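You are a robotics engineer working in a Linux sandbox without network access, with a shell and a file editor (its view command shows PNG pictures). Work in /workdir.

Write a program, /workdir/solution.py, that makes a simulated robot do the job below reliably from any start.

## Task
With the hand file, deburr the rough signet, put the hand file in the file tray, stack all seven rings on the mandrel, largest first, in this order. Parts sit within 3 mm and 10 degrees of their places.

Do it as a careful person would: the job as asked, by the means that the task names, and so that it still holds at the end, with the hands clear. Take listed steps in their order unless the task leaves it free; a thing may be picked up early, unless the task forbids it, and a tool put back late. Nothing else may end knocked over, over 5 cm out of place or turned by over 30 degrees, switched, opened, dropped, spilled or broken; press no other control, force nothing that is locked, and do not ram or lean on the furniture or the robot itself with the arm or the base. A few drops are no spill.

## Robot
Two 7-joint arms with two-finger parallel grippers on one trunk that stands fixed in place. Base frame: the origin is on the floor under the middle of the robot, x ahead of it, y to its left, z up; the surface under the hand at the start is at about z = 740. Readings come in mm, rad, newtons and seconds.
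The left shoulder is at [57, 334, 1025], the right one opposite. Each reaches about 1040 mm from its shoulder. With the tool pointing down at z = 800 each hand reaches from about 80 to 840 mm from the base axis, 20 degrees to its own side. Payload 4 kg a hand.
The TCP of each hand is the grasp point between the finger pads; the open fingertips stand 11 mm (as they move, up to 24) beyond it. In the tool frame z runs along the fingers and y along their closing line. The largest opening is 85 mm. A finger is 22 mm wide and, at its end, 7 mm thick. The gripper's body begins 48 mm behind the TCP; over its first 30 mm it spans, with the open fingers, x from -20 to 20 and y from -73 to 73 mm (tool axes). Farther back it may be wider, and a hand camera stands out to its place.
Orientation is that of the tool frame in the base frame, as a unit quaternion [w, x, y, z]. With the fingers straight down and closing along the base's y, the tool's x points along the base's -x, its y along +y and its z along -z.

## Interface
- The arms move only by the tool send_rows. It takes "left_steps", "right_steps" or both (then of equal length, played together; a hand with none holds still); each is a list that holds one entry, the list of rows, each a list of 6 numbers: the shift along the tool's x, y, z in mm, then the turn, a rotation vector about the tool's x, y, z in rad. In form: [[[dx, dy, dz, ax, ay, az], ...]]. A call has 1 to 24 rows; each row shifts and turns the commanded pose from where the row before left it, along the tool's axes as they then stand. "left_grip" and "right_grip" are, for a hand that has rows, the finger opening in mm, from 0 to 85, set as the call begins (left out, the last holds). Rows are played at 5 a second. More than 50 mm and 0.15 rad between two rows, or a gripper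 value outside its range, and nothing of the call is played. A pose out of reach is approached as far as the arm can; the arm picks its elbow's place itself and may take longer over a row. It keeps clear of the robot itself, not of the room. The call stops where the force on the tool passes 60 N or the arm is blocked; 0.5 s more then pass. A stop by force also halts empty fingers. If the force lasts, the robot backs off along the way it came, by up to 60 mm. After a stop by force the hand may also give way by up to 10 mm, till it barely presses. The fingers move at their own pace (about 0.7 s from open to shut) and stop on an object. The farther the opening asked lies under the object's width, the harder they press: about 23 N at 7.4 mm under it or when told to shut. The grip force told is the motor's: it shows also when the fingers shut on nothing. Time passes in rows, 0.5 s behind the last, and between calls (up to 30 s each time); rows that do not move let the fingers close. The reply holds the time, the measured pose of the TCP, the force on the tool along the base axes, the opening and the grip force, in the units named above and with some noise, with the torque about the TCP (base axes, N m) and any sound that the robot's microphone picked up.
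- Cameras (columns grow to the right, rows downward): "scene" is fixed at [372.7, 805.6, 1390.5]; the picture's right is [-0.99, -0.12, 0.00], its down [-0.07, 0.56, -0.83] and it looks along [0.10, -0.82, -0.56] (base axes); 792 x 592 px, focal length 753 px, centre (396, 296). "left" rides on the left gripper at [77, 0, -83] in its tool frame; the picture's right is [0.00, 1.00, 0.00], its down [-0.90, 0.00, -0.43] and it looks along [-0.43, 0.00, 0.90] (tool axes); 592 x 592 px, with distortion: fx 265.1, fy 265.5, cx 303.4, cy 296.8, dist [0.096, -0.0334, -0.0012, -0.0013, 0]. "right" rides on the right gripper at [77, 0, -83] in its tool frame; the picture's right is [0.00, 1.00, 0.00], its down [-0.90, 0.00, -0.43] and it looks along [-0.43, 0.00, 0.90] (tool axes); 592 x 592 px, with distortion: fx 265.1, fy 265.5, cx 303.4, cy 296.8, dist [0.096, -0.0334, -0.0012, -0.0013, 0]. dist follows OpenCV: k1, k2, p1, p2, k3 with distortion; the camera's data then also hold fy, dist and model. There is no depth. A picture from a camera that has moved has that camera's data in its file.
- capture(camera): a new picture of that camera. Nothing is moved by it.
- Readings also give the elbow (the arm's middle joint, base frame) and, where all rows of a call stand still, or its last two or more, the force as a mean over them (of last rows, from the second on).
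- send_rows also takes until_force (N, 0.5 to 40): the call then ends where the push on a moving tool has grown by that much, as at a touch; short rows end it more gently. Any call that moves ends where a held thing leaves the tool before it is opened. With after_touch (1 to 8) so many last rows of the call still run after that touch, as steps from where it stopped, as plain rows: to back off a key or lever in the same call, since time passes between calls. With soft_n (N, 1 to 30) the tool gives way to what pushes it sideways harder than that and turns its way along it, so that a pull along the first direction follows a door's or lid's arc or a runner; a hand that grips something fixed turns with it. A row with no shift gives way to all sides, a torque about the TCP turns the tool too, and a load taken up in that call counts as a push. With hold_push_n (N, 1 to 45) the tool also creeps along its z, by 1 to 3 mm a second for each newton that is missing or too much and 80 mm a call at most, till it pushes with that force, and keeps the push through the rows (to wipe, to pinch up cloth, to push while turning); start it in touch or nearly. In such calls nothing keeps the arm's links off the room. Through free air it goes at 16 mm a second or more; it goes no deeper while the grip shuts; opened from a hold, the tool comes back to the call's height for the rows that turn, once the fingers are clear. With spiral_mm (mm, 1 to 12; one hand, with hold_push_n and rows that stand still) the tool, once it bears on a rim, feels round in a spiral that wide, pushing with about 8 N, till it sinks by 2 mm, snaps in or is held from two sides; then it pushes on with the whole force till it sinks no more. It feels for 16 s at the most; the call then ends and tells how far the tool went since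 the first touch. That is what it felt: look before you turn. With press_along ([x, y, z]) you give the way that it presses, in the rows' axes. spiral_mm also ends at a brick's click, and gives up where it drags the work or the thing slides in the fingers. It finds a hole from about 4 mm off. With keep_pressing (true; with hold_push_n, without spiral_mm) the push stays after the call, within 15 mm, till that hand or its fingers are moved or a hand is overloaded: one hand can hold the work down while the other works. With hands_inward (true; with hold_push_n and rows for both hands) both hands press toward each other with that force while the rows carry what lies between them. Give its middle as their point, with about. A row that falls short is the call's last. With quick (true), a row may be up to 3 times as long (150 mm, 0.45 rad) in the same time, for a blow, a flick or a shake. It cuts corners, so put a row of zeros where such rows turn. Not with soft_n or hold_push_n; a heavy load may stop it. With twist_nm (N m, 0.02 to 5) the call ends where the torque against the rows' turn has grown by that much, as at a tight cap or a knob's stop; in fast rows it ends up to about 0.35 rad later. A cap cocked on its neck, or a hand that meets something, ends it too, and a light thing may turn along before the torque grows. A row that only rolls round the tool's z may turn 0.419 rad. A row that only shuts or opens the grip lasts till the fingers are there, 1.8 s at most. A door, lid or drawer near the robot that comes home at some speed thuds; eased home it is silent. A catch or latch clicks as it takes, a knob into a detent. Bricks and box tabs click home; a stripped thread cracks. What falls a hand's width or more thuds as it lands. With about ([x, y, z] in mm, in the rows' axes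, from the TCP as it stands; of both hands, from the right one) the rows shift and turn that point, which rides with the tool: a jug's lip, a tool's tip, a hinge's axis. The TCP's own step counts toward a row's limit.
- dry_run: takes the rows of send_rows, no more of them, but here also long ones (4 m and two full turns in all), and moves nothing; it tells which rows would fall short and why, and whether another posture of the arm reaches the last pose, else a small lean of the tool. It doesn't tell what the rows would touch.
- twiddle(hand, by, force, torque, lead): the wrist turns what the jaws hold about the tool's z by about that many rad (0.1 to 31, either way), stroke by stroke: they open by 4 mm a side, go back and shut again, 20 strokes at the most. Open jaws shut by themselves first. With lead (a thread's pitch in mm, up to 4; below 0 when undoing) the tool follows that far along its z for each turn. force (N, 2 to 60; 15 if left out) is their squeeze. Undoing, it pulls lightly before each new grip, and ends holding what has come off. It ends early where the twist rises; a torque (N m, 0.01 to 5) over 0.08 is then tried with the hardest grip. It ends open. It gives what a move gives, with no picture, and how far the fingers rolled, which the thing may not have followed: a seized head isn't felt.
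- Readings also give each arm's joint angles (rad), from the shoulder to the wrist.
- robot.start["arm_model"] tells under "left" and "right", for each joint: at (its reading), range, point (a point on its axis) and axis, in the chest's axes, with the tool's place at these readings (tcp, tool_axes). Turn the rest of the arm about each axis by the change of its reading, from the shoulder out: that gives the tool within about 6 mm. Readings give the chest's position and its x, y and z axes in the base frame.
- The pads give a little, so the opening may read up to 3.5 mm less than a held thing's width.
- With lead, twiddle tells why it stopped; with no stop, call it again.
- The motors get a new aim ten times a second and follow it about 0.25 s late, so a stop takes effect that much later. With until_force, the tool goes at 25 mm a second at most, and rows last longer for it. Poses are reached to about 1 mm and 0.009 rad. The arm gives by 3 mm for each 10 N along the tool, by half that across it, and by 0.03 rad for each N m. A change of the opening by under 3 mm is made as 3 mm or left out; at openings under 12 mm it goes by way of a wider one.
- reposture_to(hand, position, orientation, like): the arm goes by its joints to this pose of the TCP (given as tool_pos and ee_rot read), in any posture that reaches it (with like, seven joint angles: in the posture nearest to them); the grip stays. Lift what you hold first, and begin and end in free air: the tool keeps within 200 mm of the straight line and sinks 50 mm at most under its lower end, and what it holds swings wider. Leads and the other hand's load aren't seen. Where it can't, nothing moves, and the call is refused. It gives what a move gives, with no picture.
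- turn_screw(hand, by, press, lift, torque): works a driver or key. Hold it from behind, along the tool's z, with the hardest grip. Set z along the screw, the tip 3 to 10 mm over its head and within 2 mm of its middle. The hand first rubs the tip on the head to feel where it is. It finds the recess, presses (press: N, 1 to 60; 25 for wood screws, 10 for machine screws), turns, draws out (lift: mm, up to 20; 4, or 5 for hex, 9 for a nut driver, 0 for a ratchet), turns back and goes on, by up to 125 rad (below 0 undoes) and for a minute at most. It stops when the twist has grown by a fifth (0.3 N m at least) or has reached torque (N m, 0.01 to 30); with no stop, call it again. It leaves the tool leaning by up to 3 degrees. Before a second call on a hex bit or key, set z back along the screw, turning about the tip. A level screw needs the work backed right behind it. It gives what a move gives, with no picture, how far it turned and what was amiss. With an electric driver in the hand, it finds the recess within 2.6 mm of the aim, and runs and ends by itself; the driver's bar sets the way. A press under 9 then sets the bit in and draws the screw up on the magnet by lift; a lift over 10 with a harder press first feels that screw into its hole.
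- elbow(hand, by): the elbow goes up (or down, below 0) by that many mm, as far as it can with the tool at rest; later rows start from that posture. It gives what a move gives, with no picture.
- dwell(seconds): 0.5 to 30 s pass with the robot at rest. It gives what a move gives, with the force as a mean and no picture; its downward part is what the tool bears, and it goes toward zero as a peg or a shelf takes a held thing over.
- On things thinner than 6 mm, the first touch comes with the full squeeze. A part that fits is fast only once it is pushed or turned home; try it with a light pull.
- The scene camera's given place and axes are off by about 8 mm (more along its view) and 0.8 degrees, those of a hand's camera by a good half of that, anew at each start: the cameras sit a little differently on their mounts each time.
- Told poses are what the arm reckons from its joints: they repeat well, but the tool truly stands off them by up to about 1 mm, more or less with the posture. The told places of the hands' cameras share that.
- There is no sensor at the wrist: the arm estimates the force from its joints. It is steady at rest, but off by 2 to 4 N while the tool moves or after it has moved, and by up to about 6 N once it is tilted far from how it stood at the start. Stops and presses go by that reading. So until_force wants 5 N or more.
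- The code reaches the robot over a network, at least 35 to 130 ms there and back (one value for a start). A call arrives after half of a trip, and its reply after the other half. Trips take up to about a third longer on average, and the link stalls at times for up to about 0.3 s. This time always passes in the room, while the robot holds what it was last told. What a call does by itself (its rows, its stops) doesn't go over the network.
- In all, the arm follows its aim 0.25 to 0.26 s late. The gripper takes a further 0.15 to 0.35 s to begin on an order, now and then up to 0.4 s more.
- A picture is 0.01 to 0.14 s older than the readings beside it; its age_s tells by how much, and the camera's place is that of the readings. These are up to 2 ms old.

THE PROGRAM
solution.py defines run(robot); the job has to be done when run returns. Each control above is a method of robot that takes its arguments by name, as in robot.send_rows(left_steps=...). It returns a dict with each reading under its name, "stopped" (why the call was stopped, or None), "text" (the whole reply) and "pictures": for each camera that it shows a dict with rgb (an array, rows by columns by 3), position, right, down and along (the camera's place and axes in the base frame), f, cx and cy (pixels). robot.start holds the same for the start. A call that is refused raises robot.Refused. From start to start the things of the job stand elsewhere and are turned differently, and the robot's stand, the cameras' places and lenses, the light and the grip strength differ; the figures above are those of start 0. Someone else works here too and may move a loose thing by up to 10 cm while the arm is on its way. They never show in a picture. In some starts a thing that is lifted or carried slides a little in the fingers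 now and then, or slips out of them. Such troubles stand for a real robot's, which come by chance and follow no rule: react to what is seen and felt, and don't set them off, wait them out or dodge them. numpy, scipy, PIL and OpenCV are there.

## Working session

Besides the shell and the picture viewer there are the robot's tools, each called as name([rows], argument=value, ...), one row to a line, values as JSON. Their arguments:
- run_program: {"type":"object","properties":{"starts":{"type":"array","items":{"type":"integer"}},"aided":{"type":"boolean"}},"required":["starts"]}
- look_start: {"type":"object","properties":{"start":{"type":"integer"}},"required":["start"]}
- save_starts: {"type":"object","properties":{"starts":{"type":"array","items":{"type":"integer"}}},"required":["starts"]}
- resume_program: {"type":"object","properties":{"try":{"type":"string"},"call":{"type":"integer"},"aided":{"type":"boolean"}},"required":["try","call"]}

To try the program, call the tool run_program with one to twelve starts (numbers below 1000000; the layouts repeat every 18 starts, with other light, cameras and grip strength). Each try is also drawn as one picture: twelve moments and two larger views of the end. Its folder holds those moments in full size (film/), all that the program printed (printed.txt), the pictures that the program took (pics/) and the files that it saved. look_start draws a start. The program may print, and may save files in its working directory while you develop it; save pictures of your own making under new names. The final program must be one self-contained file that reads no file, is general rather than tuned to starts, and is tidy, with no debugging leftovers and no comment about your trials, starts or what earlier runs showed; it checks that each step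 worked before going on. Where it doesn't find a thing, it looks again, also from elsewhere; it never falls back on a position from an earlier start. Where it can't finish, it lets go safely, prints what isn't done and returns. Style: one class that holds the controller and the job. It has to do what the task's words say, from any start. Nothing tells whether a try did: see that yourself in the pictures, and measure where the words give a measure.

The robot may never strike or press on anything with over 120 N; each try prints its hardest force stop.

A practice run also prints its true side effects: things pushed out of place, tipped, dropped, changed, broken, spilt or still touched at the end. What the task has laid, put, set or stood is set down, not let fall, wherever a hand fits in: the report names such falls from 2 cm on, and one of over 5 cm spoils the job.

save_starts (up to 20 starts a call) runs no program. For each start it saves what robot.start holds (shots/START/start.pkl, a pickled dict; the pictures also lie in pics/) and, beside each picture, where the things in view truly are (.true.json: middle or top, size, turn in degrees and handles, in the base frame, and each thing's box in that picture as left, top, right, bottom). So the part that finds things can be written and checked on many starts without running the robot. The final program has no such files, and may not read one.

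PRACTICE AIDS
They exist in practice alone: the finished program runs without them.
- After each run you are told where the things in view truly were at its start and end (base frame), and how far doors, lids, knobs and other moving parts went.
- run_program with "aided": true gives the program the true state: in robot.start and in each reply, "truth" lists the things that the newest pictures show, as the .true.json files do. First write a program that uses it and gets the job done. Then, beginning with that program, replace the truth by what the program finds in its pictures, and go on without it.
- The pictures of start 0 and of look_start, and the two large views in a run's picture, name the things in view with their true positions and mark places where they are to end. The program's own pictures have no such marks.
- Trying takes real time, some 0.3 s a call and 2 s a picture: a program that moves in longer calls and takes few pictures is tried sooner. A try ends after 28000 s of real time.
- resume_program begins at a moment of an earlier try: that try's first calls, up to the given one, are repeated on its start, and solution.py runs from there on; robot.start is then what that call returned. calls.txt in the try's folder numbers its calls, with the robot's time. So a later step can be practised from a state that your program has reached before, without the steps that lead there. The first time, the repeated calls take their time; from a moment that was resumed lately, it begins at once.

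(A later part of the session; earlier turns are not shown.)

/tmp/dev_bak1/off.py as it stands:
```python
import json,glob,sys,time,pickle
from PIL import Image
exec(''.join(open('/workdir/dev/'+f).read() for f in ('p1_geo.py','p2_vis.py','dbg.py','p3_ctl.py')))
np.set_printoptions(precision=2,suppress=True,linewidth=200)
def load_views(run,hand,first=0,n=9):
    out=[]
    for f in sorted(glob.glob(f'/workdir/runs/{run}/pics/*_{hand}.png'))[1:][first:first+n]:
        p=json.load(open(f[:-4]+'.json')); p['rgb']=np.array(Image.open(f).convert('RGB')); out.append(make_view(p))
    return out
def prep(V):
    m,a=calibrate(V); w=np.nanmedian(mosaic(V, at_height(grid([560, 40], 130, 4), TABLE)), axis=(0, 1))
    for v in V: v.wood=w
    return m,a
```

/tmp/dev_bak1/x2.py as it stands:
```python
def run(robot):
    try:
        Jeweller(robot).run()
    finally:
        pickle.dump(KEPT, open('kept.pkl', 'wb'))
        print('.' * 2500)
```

```bash
cd /workdir && ls && ls dev && wc -l dev/p*.py && cat dev/x2.py && cat dev/t57.py
```

```text
__pycache__
dev
pics
runs
shots
solution.py
start0
base.py
burrs.py
cal.py
cam.py
data.py
dbg.py
e1.py
e10.py
e11.py
e12.py
e13.py
e14.py
e15.py
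e16.py
e17.py
e18.py
e19.py
e2.py
e20.py
e21.py
e22.py
e3.py
e4.py
e5.py
e6.py
e7.py
e8.py
e9.py
fin.py
final_v1.py
hands.py
mc1.py
mc2.py
mk.sh
mont.py
off.py
p1_geo.py
p1_geo.py.bak3
p1_geo.py.bak4
p2_vis.bak2
p2_vis.py
p2_vis.py.bak3
p2_vis.py.bak4
p2_vis_029.bak
p3_ctl.bak2
p3_ctl.py
p3_ctl.py.bak3
p3_ctl.py.bak4
p3_ctl_028.bak
plan_test.py
rd.py
stray.py
sub.py
sumry.py
t40.py
t41.py
t42.py
t43.py
t44.py
t45.py
t46.py
t47.py
t48.py
t49.py
t50.py
t51.py
t52.py
t53.py
t54.py
t55.py
t56.py
t57.py
top.py
top2.py
x1.py
x2.py
x3.py
x4.py
  188 dev/p1_geo.py
  466 dev/p2_vis.py
  952 dev/p3_ctl.py
   40 dev/plan_test.py
 1646 total


class Counted:
    def __init__(self, robot):
        self.robot, self.calls, self.start, self.Refused = robot, 0, robot.start, robot.Refused
    def __getattr__(self, name):
        def call(**k):
            self.calls += 1
            return getattr(self.robot, name)(**k)
        return call

class Dev(Jeweller):
    def look(self, hand):
        r = self.robot.capture(camera=hand)
        view = make_view(r["pictures"][hand], self.offset[hand]); remount(view, self.mount[hand]); view.wood = self.wood[hand]
        hold = self.load['right']; Dev.truth = r.get('truth') or []
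        for t in r.get("truth") or []:
            if t['name'] == 'hand file' and 'centre' in t and hasattr(hold, 'along'):
                place, axes = self.frame('right'); dbg('   DRIFT', turned((np.array(t['centre']) - place - axes @ hold.point)[:2], -t['yaw']))
            if t['name'] == 'hand file' and 'centre' in t and t['tilt'] != getattr(Dev, 'ftilt', 0):
                Dev.ftilt = t['tilt']; dbg('   FILE', t['centre'], t['tilt'], t['yaw'])
            if t['name'] == 'rough signet' and 'centre' in t and t['tilt'] != getattr(Dev, 'tilt', 0):
                Dev.tilt = t['tilt']; dbg('   SIGNET', t['centre'], t['tilt'], t['yaw'])
        return view
    def step(self):
        state = {k: v for k, v in vars(self).items() if k not in ('robot', 'reading', 'first_views', 'stow_file')}
        if self.first_views and 'first' not in STATES: STATES['first'] = self.first_views
        STATES[self.robot.calls] = (None, copy.deepcopy(state))
        dbg('-- call', self.robot.calls, 't', self.reading['t'])
        super().step()

STATES = {}
RESUME = ('038_start200', 360)
def run(robot):
    j = Dev(Counted(robot))
    if RESUME:
        S = pickle.load(open(f'/workdir/runs/{RESUME[0]}/states.pkl', 'rb'))
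        vars(j).update(S[RESUME[1]][1]); j.robot.calls = RESUME[1]; j.first_views = S.get('first')
        for load in j.load.values():
            if load is not None and load.origin is not None and len(load.origin) == 5: load.origin = np.append(load.origin, 0.0)
        if 'left_tool_pos' not in j.reading: j.reading = j.robot.dwell(seconds=0.5)
    try:
        j.run()
    finally:
        for t in getattr(Dev, 'truth', []):
            if 'centre' in t and t['name'] in ('hand file', 'file tray', 'rough signet', 'filigree ring', 'plain band'): print('END', t['name'], t['centre'], t['tilt'], t['yaw'], t['size'][0], sep='|')
        pickle.dump(KEPT, open('kept.pkl', 'wb')); pickle.dump(STATES, open('states.pkl', 'wb'))
        print('.' * 300)
exec(open('/workdir/dev/off.py').read())
S=pickle.load(open('/workdir/runs/040_start200/states.pkl','rb'))
for c in (541,649):
    j=Jeweller(SimpleNamespace(start={})); vars(j).update(S[c][1]); f=j.file
    print(c,f.middle,f.yaw,f.floor,f.pitch,f.on_edge,j.card,[o.middle for o in j.others],len(list(j.file_grasps(f,SIDE))))
    for along,(back,lean) in itertools.product((-42.,-80.),((0,25.),(0,0.),(180,0.),(180,20.))):
        level, middle = grasp_pose(np.array([along, 0.0]), -FILE_HALF[1], back, lean, 9.0), np.zeros(3)
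        hold = SimpleNamespace(along=along, back=back, lean=lean, width=17, point=in_tool(level, middle))
        pose=j.file_pose('right',hold,f.centre,f.yaw); P=hand_places(pose,26)
        print('  ',along,back,lean,pose,j.effort('right',pose),j.card_gap(P),j.clearance(P,[f]))
```

```bash
cd /workdir && cat dev/p1_geo.py dev/p2_vis.py
```

```text
"""Deburr the signet, put the hand file in its tray and stack the seven rings on the mandrel.

Lengths are in mm, angles in degrees. A hand's pose is [x, y, z, heading, lean, roll]: the camera
stands out toward the heading, the fingers point that way by the lean, and they close along a line
that is tilted from the level by the roll. Everything on the table is located in the hand cameras'
pictures.
"""
import itertools
from functools import partial
from types import SimpleNamespace

import cv2
import numpy as np
from scipy.ndimage import map_coordinates, maximum_filter1d, median_filter
from scipy.optimize import least_squares, linear_sum_assignment, minimize
from scipy.spatial.transform import Rotation

SIDE = {"left": 1, "right": -1}
OTHER = {"left": "right", "right": "left"}
UP = np.array([0.0, 0.0, 1.0])
STILL = [0.0] * 6

# The robot, in tool axes where they are points.
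CAMERA = np.array([77.0, 0.0, -83.0])
FINGER_CORNER, FINGER_TIP = np.array([-11.0, 0.0, 24.0]), np.array([0.0, 0.0, 22.0])
SHOULDER = np.array([57.0, 334.0, 1025.0])
WRIST = np.array([0.0, 0.0, -312.0])
FINGERS_IN_PICTURE = np.array([
    [0, 455], [100, 425], [130, 385], [185, 335], [240, 335], [240, 400], [225, 490], [375, 490],
    [365, 400], [365, 335], [425, 335], [480, 385], [500, 425], [592, 455], [592, 592], [0, 592]])

# The things of the job.
TABLE = 740.0
AREA_MIDDLE, AREA_HALF = np.array([590.0, 0.0]), np.array([300.0, 450.0])
RIM_RADII = (12.5, 11.77, 11.15, 10.33, 9.7, 8.84, 8.17)
SIGNET, SIGNET_FACE, SIGNET_FACE_HALF = 2, 11.1, 8.0
SIGNET_SEAT_YAW = -90.0
RING_HEIGHT, RING_HALF_WALL = 10.5, 0.85
BASE_RADIUS, BASE_TOP, COLLAR_RADIUS = 35.0, 748.0, 17.0
FIRST_SEAT, SEAT_PITCH, MANDREL_TIP = 762.0, 14.0, 865.5
BLOCK_HALF, BLOCK_TOP = np.array([35.0, 45.0]), 754.0
TRAY_HALF, TRAY_TOP, TRAY_FLOOR = np.array([127.0, 37.0]), 754.0, 744.0
CARD_SLANT, CARD_TOP = 0.58, 1005.0
FILE_HALF, HANDLE_HALF, HANDLE_MIDDLE = np.array([101.5, 8.5]), np.array([43.7, 8.5]), -60.0
FERRULE, BLADE_HALF, FILE_STEPS = -9.0, (6.0, 1.0), ((-103.5, 1), (-3.7, 1), (101.5, -1))


class Setback(Exception):
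    """A step that did not work."""


# ---------------------------------------------------------------- geometry

def toward(angle):
    return np.array([np.cos(np.radians(angle)), np.sin(np.radians(angle))])


def turned(points, angle):
    c, s = toward(angle)
    return np.asarray(points, float) @ np.array([[c, s], [-s, c]])


def wrapped(angle, middle=0.0):
    return (angle - middle + 180.0) % 360.0 - 180.0 + middle


def at_height(points, z):
    points = np.asarray(points, float)
    return np.concatenate([points, np.broadcast_to(z, points.shape[:-1])[..., None]], axis=-1)


def tool_axes(heading, lean, roll=0.0):
    return Rotation.from_euler("ZXY", [heading, roll + 180.0, lean], degrees=True).as_matrix()


def pose_with(tool_point, place, heading, lean, roll=0.0):
    """The pose that brings a point of the tool to a place."""
    return np.r_[place - tool_axes(heading, lean, roll) @ tool_point, heading, lean, roll]


def grasp_pose(middle, floor, heading, lean, behind=3.5):
    """The pose that has a low thing on this floor between the lowest parts of the finger pads."""
    return pose_with(FINGER_CORNER, np.append(middle - behind * toward(heading), floor + 1.8), heading, lean)


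def in_tool(pose, place):
    return (place - pose[:3]) @ tool_axes(*pose[3:])


def carried_along(pose, thing, middle, floor, heading):
    """The pose that has the same hold on a thing, were the thing at another place and the hand at this heading."""
    return pose_with(in_tool(pose, np.append(thing.middle, thing.floor)), np.append(middle, floor), heading, pose[4])


def shifted(pose, xy=(0.0, 0.0), z=0.0):
    return pose + np.r_[xy, z, 0.0, 0.0, 0.0]


def solid(middle, top, half=(0.0, 0.0), yaw=0.0, radius=0.0, floor=TABLE):
    """A thing that stands on the table, with a rounded rectangle as its footprint."""
    return SimpleNamespace(middle=np.array(middle, float), floor=floor, top=top, half=np.array(half, float),
                           yaw=yaw, radius=radius)


def footprint_distance(thing, points):
    beyond = np.abs(turned(points - thing.middle, -thing.yaw)) - thing.half
    return np.linalg.norm(np.maximum(beyond, 0.0), axis=-1) - thing.radius


def hand_places(pose, opening):
    """Points on the surface of the fingers, the gripper, its camera and the wrist."""
    inner, points = opening / 2, []
    for z, thickness in ((24, 7), (18, 7), (12, 7.5), (6, 8), (0, 10), (-6, 14), (-14, 20)):
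        points += [(x, s * (inner + y), z) for x in (-11, -5.5, 0, 5.5, 11) for y in (0, thickness)
                   for s in (-1, 1)]
    for z, half, thick in ((-26, inner + 27, 12), (-37, inner + 31, 11), (-37, inner + 15, 20),
                           (-58, inner / 2 + 48, 12), (-58, 42, 20), (-80, 66, 12), (-80, 42, 22), (-95, 62, 22)):
        points += [(x, y, z) for x in (-thick, 0, thick) for y in np.linspace(-half, half, 9)]
    points += [(x, y, z) for x in (-62, -48, -34) for y in np.linspace(-25, 25, 5) for z in (-75, -95, -115)]
    points += [(x, y, z) for x, z in ((65, -89), (89, -77), (101, -102)) for y in (-15, 0, 15)]
    points += [(90, y, -150) for y in (-45, 0, 45)]
    points += [(*(46 * toward(a)), z) for a in range(0, 360, 20) for z in range(-95, -360, -25)]
    return pose[:3] + np.array(points, float) @ tool_axes(*pose[3:]).T


def seat_height(size):
    return FIRST_SEAT + SEAT_PITCH * size


def ring_width(size):
    return 2 * (RIM_RADII[size] + RING_HALF_WALL) - 0.5 * (size == SIGNET)


def lying_file(middle, floor, yaw, pitch=0.0, on_edge=False):
    """The hand file; its yaw points along the blade, which rises by the pitch and lies flat or stands on edge."""
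    file = solid(middle, floor + np.abs(toward(pitch)[::-1]) @ FILE_HALF + FILE_HALF[1], FILE_HALF, wrapped(yaw),
                 floor=floor)
    file.pitch, file.on_edge, file.centre = pitch, on_edge, np.append(middle, floor + FILE_HALF[1])
    return file


def file_places(middle, yaw, pitch=0.0):
    """Points on the underside of the hand file."""
    axes, points = tool_axes(yaw, pitch), []
    for first, last, half_width, depth in ((-101.5, -14, 8.5, 8.5), (-14, -3, 6, 6), (-3, 101.5, 6, 1)):
        points += [(x, y, depth) for x in np.linspace(first, last, 12) for y in (-half_width, half_width)]
    return middle + np.array(points) @ axes.T


# ---------------------------------------------------------------- outlines, as points and their normals

def circle_outline(radius, count=48):
    normals = toward((np.arange(count) + 0.5) * 360.0 / count - 180.0).T
    return radius * normals, normals


def box_outline(half):
    points, normals = [], []
    for axis, sign in itertools.product((0, 1), (-1, 1)):
        normal, along = sign * np.eye(2)[axis], np.eye(2)[1 - axis]
        for t in np.linspace(-1, 1, 3 + int(half[1 - axis] / 4)) * (half[1 - axis] - 4):
            points.append(normal * half[axis] + along * t)
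            normals.append(normal)
    return np.array(points), np.array(normals)


def file_outline(blade_half):
    """The long sides of the file's handle and blade."""
    sides = [(x, FILE_HALF[1]) for x in range(-88, -33, 6)] + [(x, blade_half) for x in range(18, 92, 6)]
    return (np.array([(x, sign * y) for x, y in sides for sign in (-1, 1)]),
            np.array([(0.0, sign) for _ in sides for sign in (-1, 1)]))


def rim_outline(size):
    """The middle line of a ring's upper rim; the signet has its flat face toward +x."""
    points, normals = circle_outline(RIM_RADII[size])
    if size != SIGNET:
        return points, normals
    corner = np.degrees(np.arctan2(SIGNET_FACE_HALF, SIGNET_FACE))
    flank = corner + np.degrees(np.arccos(RIM_RADII[size] / np.hypot(SIGNET_FACE, SIGNET_FACE_HALF)))
    rays = normals.copy()
    for i, angle in enumerate(np.degrees(np.arctan2(rays[:, 1], rays[:, 0]))):
        if abs(angle) < flank:
            on_face = abs(angle) < corner
            normals[i] = toward(0.0 if on_face else np.copysign(flank, angle))
            points[i] = rays[i] * (SIGNET_FACE if on_face else RIM_RADII[size]) / (rays[i] @ normals[i])
    return points, normals


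# ---------------------------------------------------------------- pictures

def make_view(picture, offset=0.0):
    u, _, vt = np.linalg.svd(np.array([picture["right"], picture["down"], picture["along"]], float).T)
    rgb = np.ascontiguousarray(picture["rgb"])
    free = cv2.fillPoly(np.ones(rgb.shape[:2], np.uint8), [FINGERS_IN_PICTURE], 0)
    lens = np.array([[picture["f"], 0, picture["cx"]], [0, picture["fy"], picture["cy"]], [0, 0, 1]], float)
    place = np.array(picture["position"], float) + offset
    return SimpleNamespace(rgb=rgb, free=free, lens=lens, dist=np.array(picture["dist"], float),
                           told_place=place, told_axes=u @ vt, place=place, axes=u @ vt, wood=np.zeros(3))


def remount(view, mount):
    """Corrects a view by its camera's mounting error: a shift, and a turn as the shift it makes 200 mm away."""
    view.place = view.told_place + view.told_axes @ mount[:3]
    view.axes = view.told_axes @ Rotation.from_rotvec(mount[3:] / 200.0).as_matrix()


def project(view, points):
    q = (points - view.place) @ view.axes
    depth = np.maximum(q[..., 2], 1e-3)
    x, y = q[..., 0] / depth, q[..., 1] / depth
    k1, k2, p1, p2 = view.dist[:4]
    r2 = x * x + y * y
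    gain = np.where(r2 < 3, 1 + k1 * r2 + k2 * r2 * r2, 10.0)
    u = x * gain + 2 * p1 * x * y + p2 * (r2 + 2 * x * x)
    v = y * gain + p1 * (r2 + 2 * y * y) + 2 * p2 * x * y
    return np.stack([view.lens[0, 0] * u + view.lens[0, 2], view.lens[1, 1] * v + view.lens[1, 2]], axis=-1)


def on_plane(view, pixels, z):
    flat = cv2.undistortPointsIter(pixels.reshape(-1, 1, 2), view.lens, view.dist, None, None, (3, 20, 1e-6))
    rays = at_height(flat.reshape(-1, 2), 1.0) @ view.axes.T
    return view.place + rays * ((z - view.place[2]) / rays[:, 2:])


def grid(middle, half, step):
    """Table coordinates of a map whose rows run along x and whose columns run along y."""
    half = np.broadcast_to(half, 2)
    xs, ys = (middle[i] - half[i] + step * np.arange(int(2 * half[i] / step) + 1) for i in (0, 1))
    return np.stack(np.meshgrid(xs, ys, indexing="ij"), axis=-1)


def tones(view, points):
    """Log colours at a 2-D array of points, against the table's wood; NaN where the view is of no use."""
    pixels = project(view, points).astype(np.float32)
    u, v = pixels[..., 0], pixels[..., 1]
    colour = np.log(cv2.remap(view.rgb, u, v, cv2.INTER_CUBIC) + np.float32(6)) - view.wood
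    offset = points - view.place
    steep = np.hypot(offset[..., 0], offset[..., 1]) < -1.2 * offset[..., 2]
    colour[~steep | (cv2.remap(view.free, u, v, cv2.INTER_NEAREST) == 0)] = np.nan
    return colour.astype(np.float32)


def mosaic(views, points):
    """The median over the views of the tones at these points."""
    stack = np.sort([tones(view, points) for view in views], axis=0)
    count = np.isfinite(stack).sum(axis=0, keepdims=True)
    low, high = (np.take_along_axis(stack, np.maximum(i, 0), axis=0)[0] for i in ((count - 1) // 2, count // 2))
    return (low + high) / 2


def lightness(colour):
    return colour.mean(axis=-1)


def redness(colour):
    return colour[..., 0] - colour[..., 1]


def greyness(colour):
    return colour[..., 2] - colour[..., 0]


def blurred(image, sigma):
    return cv2.GaussianBlur(image, (0, 0), sigma)


def blobs(mask, points, least_width):
    """The rectangles round a map's patches, each as a solid with its long side first."""
    kernel = cv2.getStructuringElement(cv2.MORPH_ELLIPSE, (least_width, least_width))
    count, labels = cv2.connectedComponents(cv2.morphologyEx(mask.astype(np.uint8), cv2.MORPH_OPEN, kernel))
    found = []
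    for patch in range(1, count):
        middle, size, yaw = cv2.minAreaRect(points[labels == patch].astype(np.float32))
        found.append(solid(middle, TABLE, np.sort(size)[::-1] / 2, yaw + 90 * (size[1] > size[0])))
    return found


# ---------------------------------------------------------------- calibration on the table's grain

def grain_map(view, points):
    colour = tones(view, at_height(points, TABLE))
    seen = np.isfinite(colour[..., 0])
    colour[~seen] = np.median(colour[seen], axis=0)
    grain = blurred(lightness(colour), 1.0) - blurred(lightness(colour), 6.0)
    wood = seen & (greyness(colour) < -0.17) & (np.abs(redness(colour) - 0.18) < 0.2) & (np.abs(grain) < 0.15)
    return grain, cv2.erode(wood.astype(np.uint8), np.ones((31, 31), np.uint8), borderValue=0)


def grain_matches(first, second, search, half=12):
    """Map positions of the same bits of grain in two grain maps."""
    reach = half + search
    common = np.pad((first[1] & second[1])[reach:-reach - 1, reach:-reach - 1], (reach, reach + 1))
    corners = cv2.goodFeaturesToTrack(first[0], 30, 0.05, 14, mask=common, blockSize=15)
    matches = []
    for col, row in [] if corners is None else corners[:, 0].astype(int):
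        fit = cv2.matchTemplate(second[0][row - reach:row + reach + 1, col - reach:col + reach + 1],
                                first[0][row - half:row + half + 1, col - half:col + half + 1],
                                cv2.TM_CCOEFF_NORMED)
        i, j = np.unravel_index(fit.argmax(), fit.shape)
        if fit[i, j] < 0.75 or min(i, j) == 0 or max(i, j) == 2 * search:
            continue
        q = fit[i - 1:i + 2, j - 1:j + 2]
        slope = np.array([q[2, 1] - q[0, 1], q[1, 2] - q[1, 0]]) / 2
        mixed = (q[2, 2] + q[0, 0] - q[0, 2] - q[2, 0]) / 4
        curve = np.array([[q[2, 1] + q[0, 1] - 2 * q[1, 1], mixed], [mixed, q[1, 2] + q[1, 0] - 2 * q[1, 1]]])
        if np.linalg.eigvalsh(curve)[1] < -0.01:
            peak = np.array([row + i, col + j]) - search - np.linalg.solve(curve, slope)
            matches.append([(row, col), peak])
    return np.array(matches, float)


def calibrate(views):
    """The mounting error that makes one camera's views agree on the table, and how many matches bear it out."""
    points, mount, pairs = grid(AREA_MIDDLE, AREA_HALF, 1.0), np.zeros(6), []

    def misfit(trial):
        for view in views:
            remount(view, trial)
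        return np.concatenate([(on_plane(a, in_a, TABLE) - on_plane(b, in_b, TABLE))[:, :2].ravel()
                               for a, b, in_a, in_b in pairs])

    for search in (24, 8, 3):
        maps, pairs = [grain_map(view, points) for view in views], []
        for i, j in itertools.combinations(range(len(views)), 2):
            matches = grain_matches(maps[i], maps[j], search)
            if len(matches):
                spots = at_height(matches + points[0, 0], TABLE)
                pairs.append((views[i], views[j], project(views[i], spots[:, 0]), project(views[j], spots[:, 1])))
        if not pairs:
            return mount, 0
        for scale in (3.0, 1.0, 0.4):
            mount = least_squares(misfit, mount, loss="cauchy", f_scale=scale).x
< truncated lines 334-385 >
...s(colour):
    return -np.exp(lightness(colour))


def dimness(colour):
    """How much darker than at their outer end these lines of tones are, up to a limit."""
    return np.minimum(lightness(colour[:, -1:]) - lightness(colour), 0.3)


def peaks(score, points, least, apart, most):
    """The cells of a map's highest separate peaks, the highest first."""
    found = []
    while score.max() > least and len(found) < most:
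        found.append(np.unravel_index(score.argmax(), score.shape))
        score = np.where(np.linalg.norm(points - points[found[-1]], axis=-1) < apart, -np.inf, score)
    return found


def find_mandrel(views, colour, points):
    """The mandrel, by its round black base."""
    dark = (lightness(colour) < -0.6) & (greyness(colour) > 0.28)
    wood = (greyness(colour) < 0.25) & ~dark
    outline = circle_outline(BASE_RADIUS)
    score = outline_map(dark.astype(np.float32) - wood, 1.0, outline, lambda at: (at(-5) - at(6)) / 2)
    bases = [solid(points[cell], BASE_TOP, radius=BASE_RADIUS) for cell in peaks(score, points, 0.5, 30, 3)]
    shares = [fit_edges(views, base, outline, darkness) for base in bases]
    return bases[np.argmax(shares)] if max(shares, default=0.0) > 0.4 else None


def find_block(views, mandrel):
    """The bench block near the mandrel, by the edges of its top."""
    points = grid(mandrel.middle, 190.0, 1.0)
    light = blurred(np.nan_to_num(lightness(mosaic(views, at_height(points, BLOCK_TOP)))), 0.7)
    score = outline_map(light, 1.0, box_outline(BLOCK_HALF),
                        lambda at: np.clip(at(-1.5) - at(1.5), -0.1, 0.1) - np.minimum(np.abs(at(-3) - at(-6)), 0.1))
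    return solid(points.reshape(-1, 2)[score.argmax()], BLOCK_TOP, BLOCK_HALF) if score.max() > 0.02 else None


def find_tray(views, colour, points):
    """The file tray, by its dark red wood."""
    shade = np.where(redness(colour) > -0.06, np.clip(-lightness(colour), 0.0, 1.0), 0.0)
    image, outline, yaws = blurred(shade, 2.5)[::3, ::3], box_outline(TRAY_HALF), range(0, 180, 3)
    scores = np.array([outline_map(image, 3.0, [turned(part[::2], yaw) for part in outline], lambda at: at(-10) - at(6))
                       for yaw in yaws])
    turn, row, col = np.unravel_index(scores.argmax(), scores.shape)
    tray = solid(points[3 * row, 3 * col], TRAY_TOP, TRAY_HALF, yaws[turn])
    return tray if scores.max() > 0.3 and fit_edges(views, tray, outline, dimness, reach=8.0) > 0.5 else None


def file_tone(colour):
    return np.maximum(redness(colour), greyness(colour)) * np.clip((lightness(colour) + 2.0) / 0.8, 0.0, 1.0)


def fit_file(views, file):
    """The file that lies near this one, and how well its outline fits. On the table its orange handle and grey
    blade show by their hue; in the dark tray both are light."""
    in_tray = file.floor == TRAY_FLOOR
    tone, steps, contrast = (lightness, FILE_STEPS[::2], 0.6) if in_tray else (file_tone, FILE_STEPS, 0.3)
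    across, upright = BLADE_HALF[::-1] if file.on_edge else BLADE_HALF
    outline, slope = file_outline(across), np.tan(np.radians(file.pitch))
    heights, bulges = file.centre[2] + slope * outline[0][:, 0], np.where(outline[0][:, 0] < 0, 2.7, upright)
    axis = solid(file.middle, heights + bulges, yaw=file.yaw, floor=heights - bulges)
    share = fit_edges(views, axis, outline, tone, 7.0)

    def colours(points):
        return mosaic(views, at_height(axis.middle + turned(points, axis.yaw), file.centre[2] + slope * points[..., 0]))

    slides = np.arange(-12.0, 12.1, 0.25)
    score = -(slides / 8.0) ** 4
    for place, rise in steps:
        before, after = tone(colours((place + slides + np.array([[-1.2], [1.2]]))[..., None] * [1.0, 0.0]))
        score += np.nan_to_num(np.tanh(rise * (after - before) / contrast))
    slide, errors = slides[score.argmax()], []
    for end, _ in FILE_STEPS[::2]:
        line = np.exp(colours(grid([end + slide, 0.0], [6.0, 3.0], 0.5))).mean(axis=1)
        after, change = line[-6:].mean(axis=0), line[:6].mean(axis=0) - line[-6:].mean(axis=0)
        errors.append(12.5 * (((line - after) @ change).mean() / (change @ change + 1e-6) - 0.5))
    if np.abs(errors).max() < 4:
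        slide += np.mean(errors)
    return lying_file(axis.middle + slide * toward(axis.yaw), file.floor, axis.yaw, file.pitch, file.on_edge), share


def blade_yaw(views, handle):
    """The way the blade points: toward that end of the handle which has the brass ferrule."""
    def brass(yaw):
        patch = handle.middle + turned(grid([FERRULE - HANDLE_MIDDLE, 0.0], [6.0, 3.0], 1.0), yaw)
        colour = mosaic(views, at_height(patch, BASE_TOP))
        return np.nansum(np.maximum(-greyness(colour) - 2 * np.abs(redness(colour)), 0.0))

    return max((handle.yaw, handle.yaw + 180), key=brass)


def find_file(views, colour, points, floor_at):
    """The hand file, by its handle. It lies level, or else, which takes several views to tell, propped up."""
    orange = (redness(colour) > 0.22) & (greyness(colour) < -0.3) & (lightness(colour) > -1.5)
    guesses = [lying_file(blob.middle - HANDLE_MIDDLE * toward(yaw), float(floor_at(blob.middle)), yaw, 0.0, on_edge)
               for blob in blobs(orange, points, 7) if (np.abs(blob.half - HANDLE_HALF) < [14, 7]).all()
               for yaw in [blade_yaw(views, blob)] for on_edge in (False, True)]
    fits = [fit_file(views, guess) for guess in guesses]
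    if len(views) > 1 and all(share < 0.5 for _, share in fits):
        for guess, lift, pitch in itertools.product(guesses, (2.0, 6.0, 10.0, 14.0, 18.0), np.arange(-9.0, 10.0, 3.0)):
            floor = TABLE + lift - HANDLE_MIDDLE * toward(pitch)[1]
            if floor - FILE_HALF[0] * abs(toward(pitch)[1]) > TABLE - (9.0 if pitch < 0 else 2.0):
                file, share = fit_file(views, lying_file(guess.middle, floor, guess.yaw, pitch, guess.on_edge))
                fits.append((file, share - 0.05))
    file, share = max(fits, key=lambda fit: fit[1], default=(None, 0.0))
    return file if share > 0.3 else None


def find_card(colour, points, mandrel):
    """The foot of the instruction card behind the mandrel, as the line x = offset + slope * y."""
    pale = (greyness(colour) > 0.25) & (lightness(colour) > -0.3) & (redness(colour) > -0.35)
    pale = cv2.morphologyEx(pale.astype(np.uint8), cv2.MORPH_OPEN, np.ones((17, 31), np.uint8)) > 0
    pale &= (points[..., 0] > mandrel.middle[0] + 50) & (np.abs(points[..., 1] - mandrel.middle[1]) < 250)
    columns = np.flatnonzero(pale.any(axis=0))
    if len(columns) < 100:
        return np.array([mandrel.middle[0] + 100.0, 0.0])
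    x, y = points[pale.argmax(axis=0)[columns], columns].T
    return least_squares(lambda q: q[0] + q[1] * y - x, [np.percentile(x, 30), 0.0], loss="cauchy", f_scale=4.0).x


def find_others(colour, points, known, card):
    """Tins, cases and the like: no part of the job, but in its way."""
    foreign = (greyness(colour) > 0.3) | (greyness(colour) < -0.2)
    for thing in known:
        foreign &= footprint_distance(thing, points) > 5
    score = outline_map(foreign.astype(np.float32), 1.0, circle_outline(20.0, 24), lambda at: at(0) - at(22))
    score[points[..., 0] > card[0] + card[1] * points[..., 1] - 25] = 0.0
    return [solid(points[cell], TABLE + 30, radius=34.0) for cell in peaks(score, points, 0.6, 40, 6)]


def ring_at(size, middle, floor, yaw=0.0, score=1.0, tilt=0.0):
    """A ring that lies flat or, with a tilt, is tipped up toward its yaw."""
    radius = RIM_RADII[size] + RING_HALF_WALL
    ring = solid(middle, floor + toward(tilt) @ [RING_HEIGHT, 2 * radius], yaw=yaw, radius=radius, floor=float(floor))
    ring.size, ring.score, ring.tilt = size, score, tilt
    return ring


def rim_image(views, points, step):
    """The mean over the views of the fine detail in blue, in which the silver rims are bright lines."""
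    total, count = 0.0, 0.0
    for view in views:
        blue = tones(view, points)[..., 2]
        seen = np.isfinite(blue)
        blue[~seen] = 0.0
        level = blurred(blue, 5.0 / step) / np.maximum(blurred(seen.astype(np.float32), 5.0 / step), 1e-3)
        total, count = total + seen * np.clip(blue - level, -0.6, 0.6), count + seen
    return (total / np.maximum(count, 1.0)).astype(np.float32)


def ridge(at):
    return np.tanh((at(0.0) - np.maximum(at(-1.6), at(1.6))) / 0.15)


def fit_rims(views, middle, floor, sizes, reach):
    """For each of these sizes, the ring that best explains the views near a place, with its score."""
    step = 0.25
    points = grid(middle, reach + 17.0, step)
    image = rim_image(views, at_height(points, floor + RING_HEIGHT), step)

    def score(outline, places, yaw):
        line, normals = (turned(part, yaw) for part in outline)
        cells = (places[..., None, :] + line - points[0, 0]) / step
        return ridge(lambda out: map_coordinates(image, np.moveaxis(cells + out * normals / step, -1, 0), order=1,
                                                 mode="nearest")).mean(axis=-1)

    rings, places = [], grid(middle, reach, 0.7).reshape(-1, 2)
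    for size in sizes:
        outline, turns = rim_outline(size), size == SIGNET
        yaws = np.arange(0.0, 360.0, 12.0) if turns else [0.0]
        coarse = np.array([score(outline, places, yaw) for yaw in yaws])
        i, j = np.unravel_index(coarse.argmax(), coarse.shape)
        first = np.r_[places[j], yaws[i] / 10]
        fit = minimize(lambda x: -score(outline, x[:2], 10 * x[2] * turns), first, method="Nelder-Mead",
                       options=dict(initial_simplex=np.vstack([first, first + 0.4 * np.eye(3)]), xatol=0.01))
        rings.append(ring_at(size, fit.x[:2], floor, wrapped(10 * fit.x[2]) * turns, -fit.fun))
    return rings


def ring_candidates(views, points, floors, step):
    """Places of a map where a thin bright circle shows, the clearest first."""
    image = rim_image(views, at_height(points, floors + RING_HEIGHT), step)
    score = np.max([outline_map(image, step, circle_outline(radius, 24), ridge) for radius in RIM_RADII], axis=0)
    return [(points[cell], floors[cell]) for cell in peaks(score, points, 0.15, 14, 12)]


def oddness(colour, ground):
    """From 0 to 1, how unlike the ground these tones are; a shadow on it does not count."""
    change = colour - ground
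    hue = np.hypot(greyness(change) + redness(change), redness(change))
    return np.clip(np.maximum(hue / 0.2, lightness(change) / 0.4), 0.0, 1.0)


def novelty(view, earlier, points, ground):
    """From 0 to 1, how clearly a view shows a thing at these points that an earlier one from there did not."""
    colour = tones(view, points)
    return np.minimum(oddness(colour, ground), oddness(colour, tones(earlier, points)))


def mean_of_seen(values):
    return np.nansum(values, axis=0) / np.maximum(np.isfinite(values).sum(axis=0), 2)


def ring_silhouette(ray, radius, axis):
    """The outline of a ring that is seen along a ray, as points about its centre and their normals."""
    normals = circle_outline(1.0, 20)[1] @ np.linalg.svd(ray[None])[2][1:]
    along = (normals @ axis)[:, None]
    radial = normals - along * axis
    radial /= np.linalg.norm(radial, axis=1, keepdims=True) + 1e-6
    return radius * radial + np.tanh(8 * along) * axis * RING_HEIGHT / 2, normals


def fit_tipped_ring(pairs, size, middle, floor, ground):
    """The ring, on edge or leaning, that best explains what is new in the views near a place."""
    best = ring_at(size, middle, floor, score=0.0)
    pairs = [pair for pair in pairs if np.isfinite(tones(pair[0], np.append(middle, floor)[None, None])).all()]
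    for reach, tilts, turns in ((7.0, (30.0, 90.0), range(0, 360, 30)), (2.0, None, range(-20, 21, 5))):
        places = grid(best.middle, reach, reach / 4).reshape(-1, 2)
        for tilt, yaw in itertools.product(tilts or [best.tilt], best.yaw + np.array(turns)):
            centres, contrasts = at_height(places, floor + toward(tilt) @ [RING_HEIGHT / 2, best.radius]), []
            for view, earlier in pairs:
                ray = centres.mean(axis=0) - view.place
                line, normals = ring_silhouette(ray, best.radius, tool_axes(yaw, tilt)[:, 2])
                inside, outside = (novelty(view, earlier, centres[:, None] + line + out * normals, ground)
                                   for out in (-1.3, 1.7))
                contrasts.append((inside - outside).mean(axis=1))
            scores = mean_of_seen(contrasts)
            if scores.max() > best.score:
                best = ring_at(size, places[scores.argmax()], floor, yaw, scores.max(), tilt)
    return best


def find_tipped_ring(pairs, size, known, floor_at):
    """A ring that does not lie flat, as something small that is new on the table and none of the known things."""
    points = grid(AREA_MIDDLE, AREA_HALF, 2.0)
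    places = at_height(points, floor_at(points) + 9.0)
    ground = median_filter(np.nan_to_num(mosaic([view for view, _ in pairs], places)), (25, 25, 1))
    fresh = mean_of_seen([novelty(*pair, places, ground) for pair in pairs])
    for thing in known:
        fresh[footprint_distance(thing, points) < 3] = 0.0
    rings = [fit_tipped_ring(pairs, size, points[cell], float(floor_at(points[cell])), ground[cell])
             for cell in peaks(blurred(fresh, 2.5), points, 0.2, 20, 4)]
    dbg('tipped', *[f'{r.score:.2f}@{r.middle[0]:.0f},{r.middle[1]:.0f},t{r.tilt:.0f},y{r.yaw:.0f}' for r in rings])
    return max((ring for ring in rings if ring.score > 0.32), key=lambda ring: ring.score, default=None)


def fit_held_ring(view, size, middle, top, yaw):
    """The middle of a ring between the fingers, by the outer edge of its bright rim, and how clearly it shows."""
    step, reach = 0.2, 5.0
    points = grid(middle, reach + 17.0, step)
    image = blurred(np.nan_to_num(tones(view, at_height(points, top))[..., 2]), 1.0)
    line, normals = (turned(part, yaw) for part in rim_outline(size))
    places = grid(middle, reach, step).reshape(-1, 2)
    cells = (places[:, None] + line - points[0, 0]) / step
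    inner, rim, outer = (map_coordinates(image, np.moveaxis(cells + out * normals / step, -1, 0), order=1)
                         for out in (-1.4, 0.0, 1.4))
    score = (np.tanh((rim - outer) / 0.5) + 0.5 * np.tanh((rim - inner) / 0.5)).mean(axis=1) / 1.5
    return places[score.argmax()], score.max()


def burr_mark(view, signet):
    """The share of its brightness over the ground that the signet's rim loses at its back, where the burr sits."""
    angles = np.arange(-26.0, 27.0, 2.0)
    radii = RIM_RADII[SIGNET] + np.r_[np.linspace(-0.75, 0.25, 5), 3.0]
    points = signet.middle + toward(signet.yaw + 180 + angles).T[:, None] * radii[:, None]
    blue = tones(view, at_height(points, signet.top))[..., 2]
    rim = blue[:, :-1].mean(axis=1) - np.median(blue[:, -1])
    back = np.convolve(rim[np.abs(angles) < 11], np.ones(3) / 3, "valid").min()
    return 1.0 - back / max((np.median(rim[angles < -11]) + np.median(rim[angles > 11])) / 2, 0.1)
```

```bash
cd /workdir && sed -n 140,205p dev/p2_vis.py
```

```text
                spots = at_height(matches + points[0, 0], TABLE)
                pairs.append((views[i], views[j], project(views[i], spots[:, 0]), project(views[j], spots[:, 1])))
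        if not pairs:
            return mount, 0
        for scale in (3.0, 1.0, 0.4):
            mount = least_squares(misfit, mount, loss="cauchy", f_scale=scale).x
        agreeing = int((np.abs(misfit(mount)) < 1.0).sum()) // 2
    return mount, agreeing


# ---------------------------------------------------------------- finding the things

def outline_map(image, step, outline, contrast):
    """For each place of a map, the mean contrast of an outline laid there. `contrast` gets a function
    that gives the map's values at some distance outside the outline."""
    points, normals = outline
    margin = int(np.abs(points).max() / step) + 12
    padded = cv2.copyMakeBorder(image, *[margin] * 4, cv2.BORDER_REPLICATE)
    centre = margin + (np.array(image.shape) - 1) / 2

    def values(point):
        return cv2.getRectSubPix(padded, image.shape[::-1], tuple((centre + point / step)[::-1]))

    return sum(contrast(lambda out: values(p + out * n)) for p, n in zip(points, normals)) / len(points)


def fit_edges(views, thing, outline, inside, reach=5.0):
    """Moves a solid onto its silhouettes in the views; `inside` maps tones to a value that is higher on the
    thing than round it. Returns the share of its outline that was met."""
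    met = 0.0
    for span in (reach, 2.0):
        points, normals = (turned(part, thing.yaw) for part in outline)
        steps, rows, gaps, looked = np.arange(-span, span + 0.1, 0.25), [], [], 0
        for view in views:
            faces_camera = ((view.place[:2] - thing.middle - points) * normals).sum(axis=1) > 0
            lines = thing.middle + points[:, None] + steps[:, None] * normals[:, None]
            profile = inside(tones(view, at_height(lines, np.where(faces_camera, thing.floor, thing.top)[:, None])))
            fall = profile[:, :-4] - profile[:, 4:]
            for point, normal, line in zip(points, normals, fall):
                if np.isfinite(line).all():
                    looked += 1
                    if line.max() > 0.06 and 0 < line.argmax() < len(line) - 1:
                        near_peak = np.abs(steps[2:-2] - steps[2 + line.argmax()]) < 1.3
                        weight = np.maximum(line - 0.6 * line.max(), 0.0) * near_peak
                        rows.append([*normal, (point[0] * normal[1] - point[1] * normal[0]) / 50.0, 1.0])
                        gaps.append(weight @ steps[2:-2] / weight.sum())
        if len(rows) < 12:
            return 0.0
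        rows, gaps = np.array(rows), np.array(gaps)
        fit = least_squares(lambda x: np.r_[rows @ x - gaps, x * [0.1, 0.1, 0.2, 2.0]], np.zeros(4), loss="cauchy",
                            f_scale=span / 6)
        thing.middle = thing.middle + fit.x[:2]
        thing.yaw += np.degrees(fit.x[2] / 50.0)
        met = (np.abs(fit.fun[:-4]) < 0.8).sum() / looked
    return met


def darkness(colour):
    return -np.exp(lightness(colour))


def dimness(colour):
    """How much darker than at their outer end these lines of tones are, up to a limit."""
    return np.minimum(lightness(colour[:, -1:]) - lightness(colour), 0.3)
```

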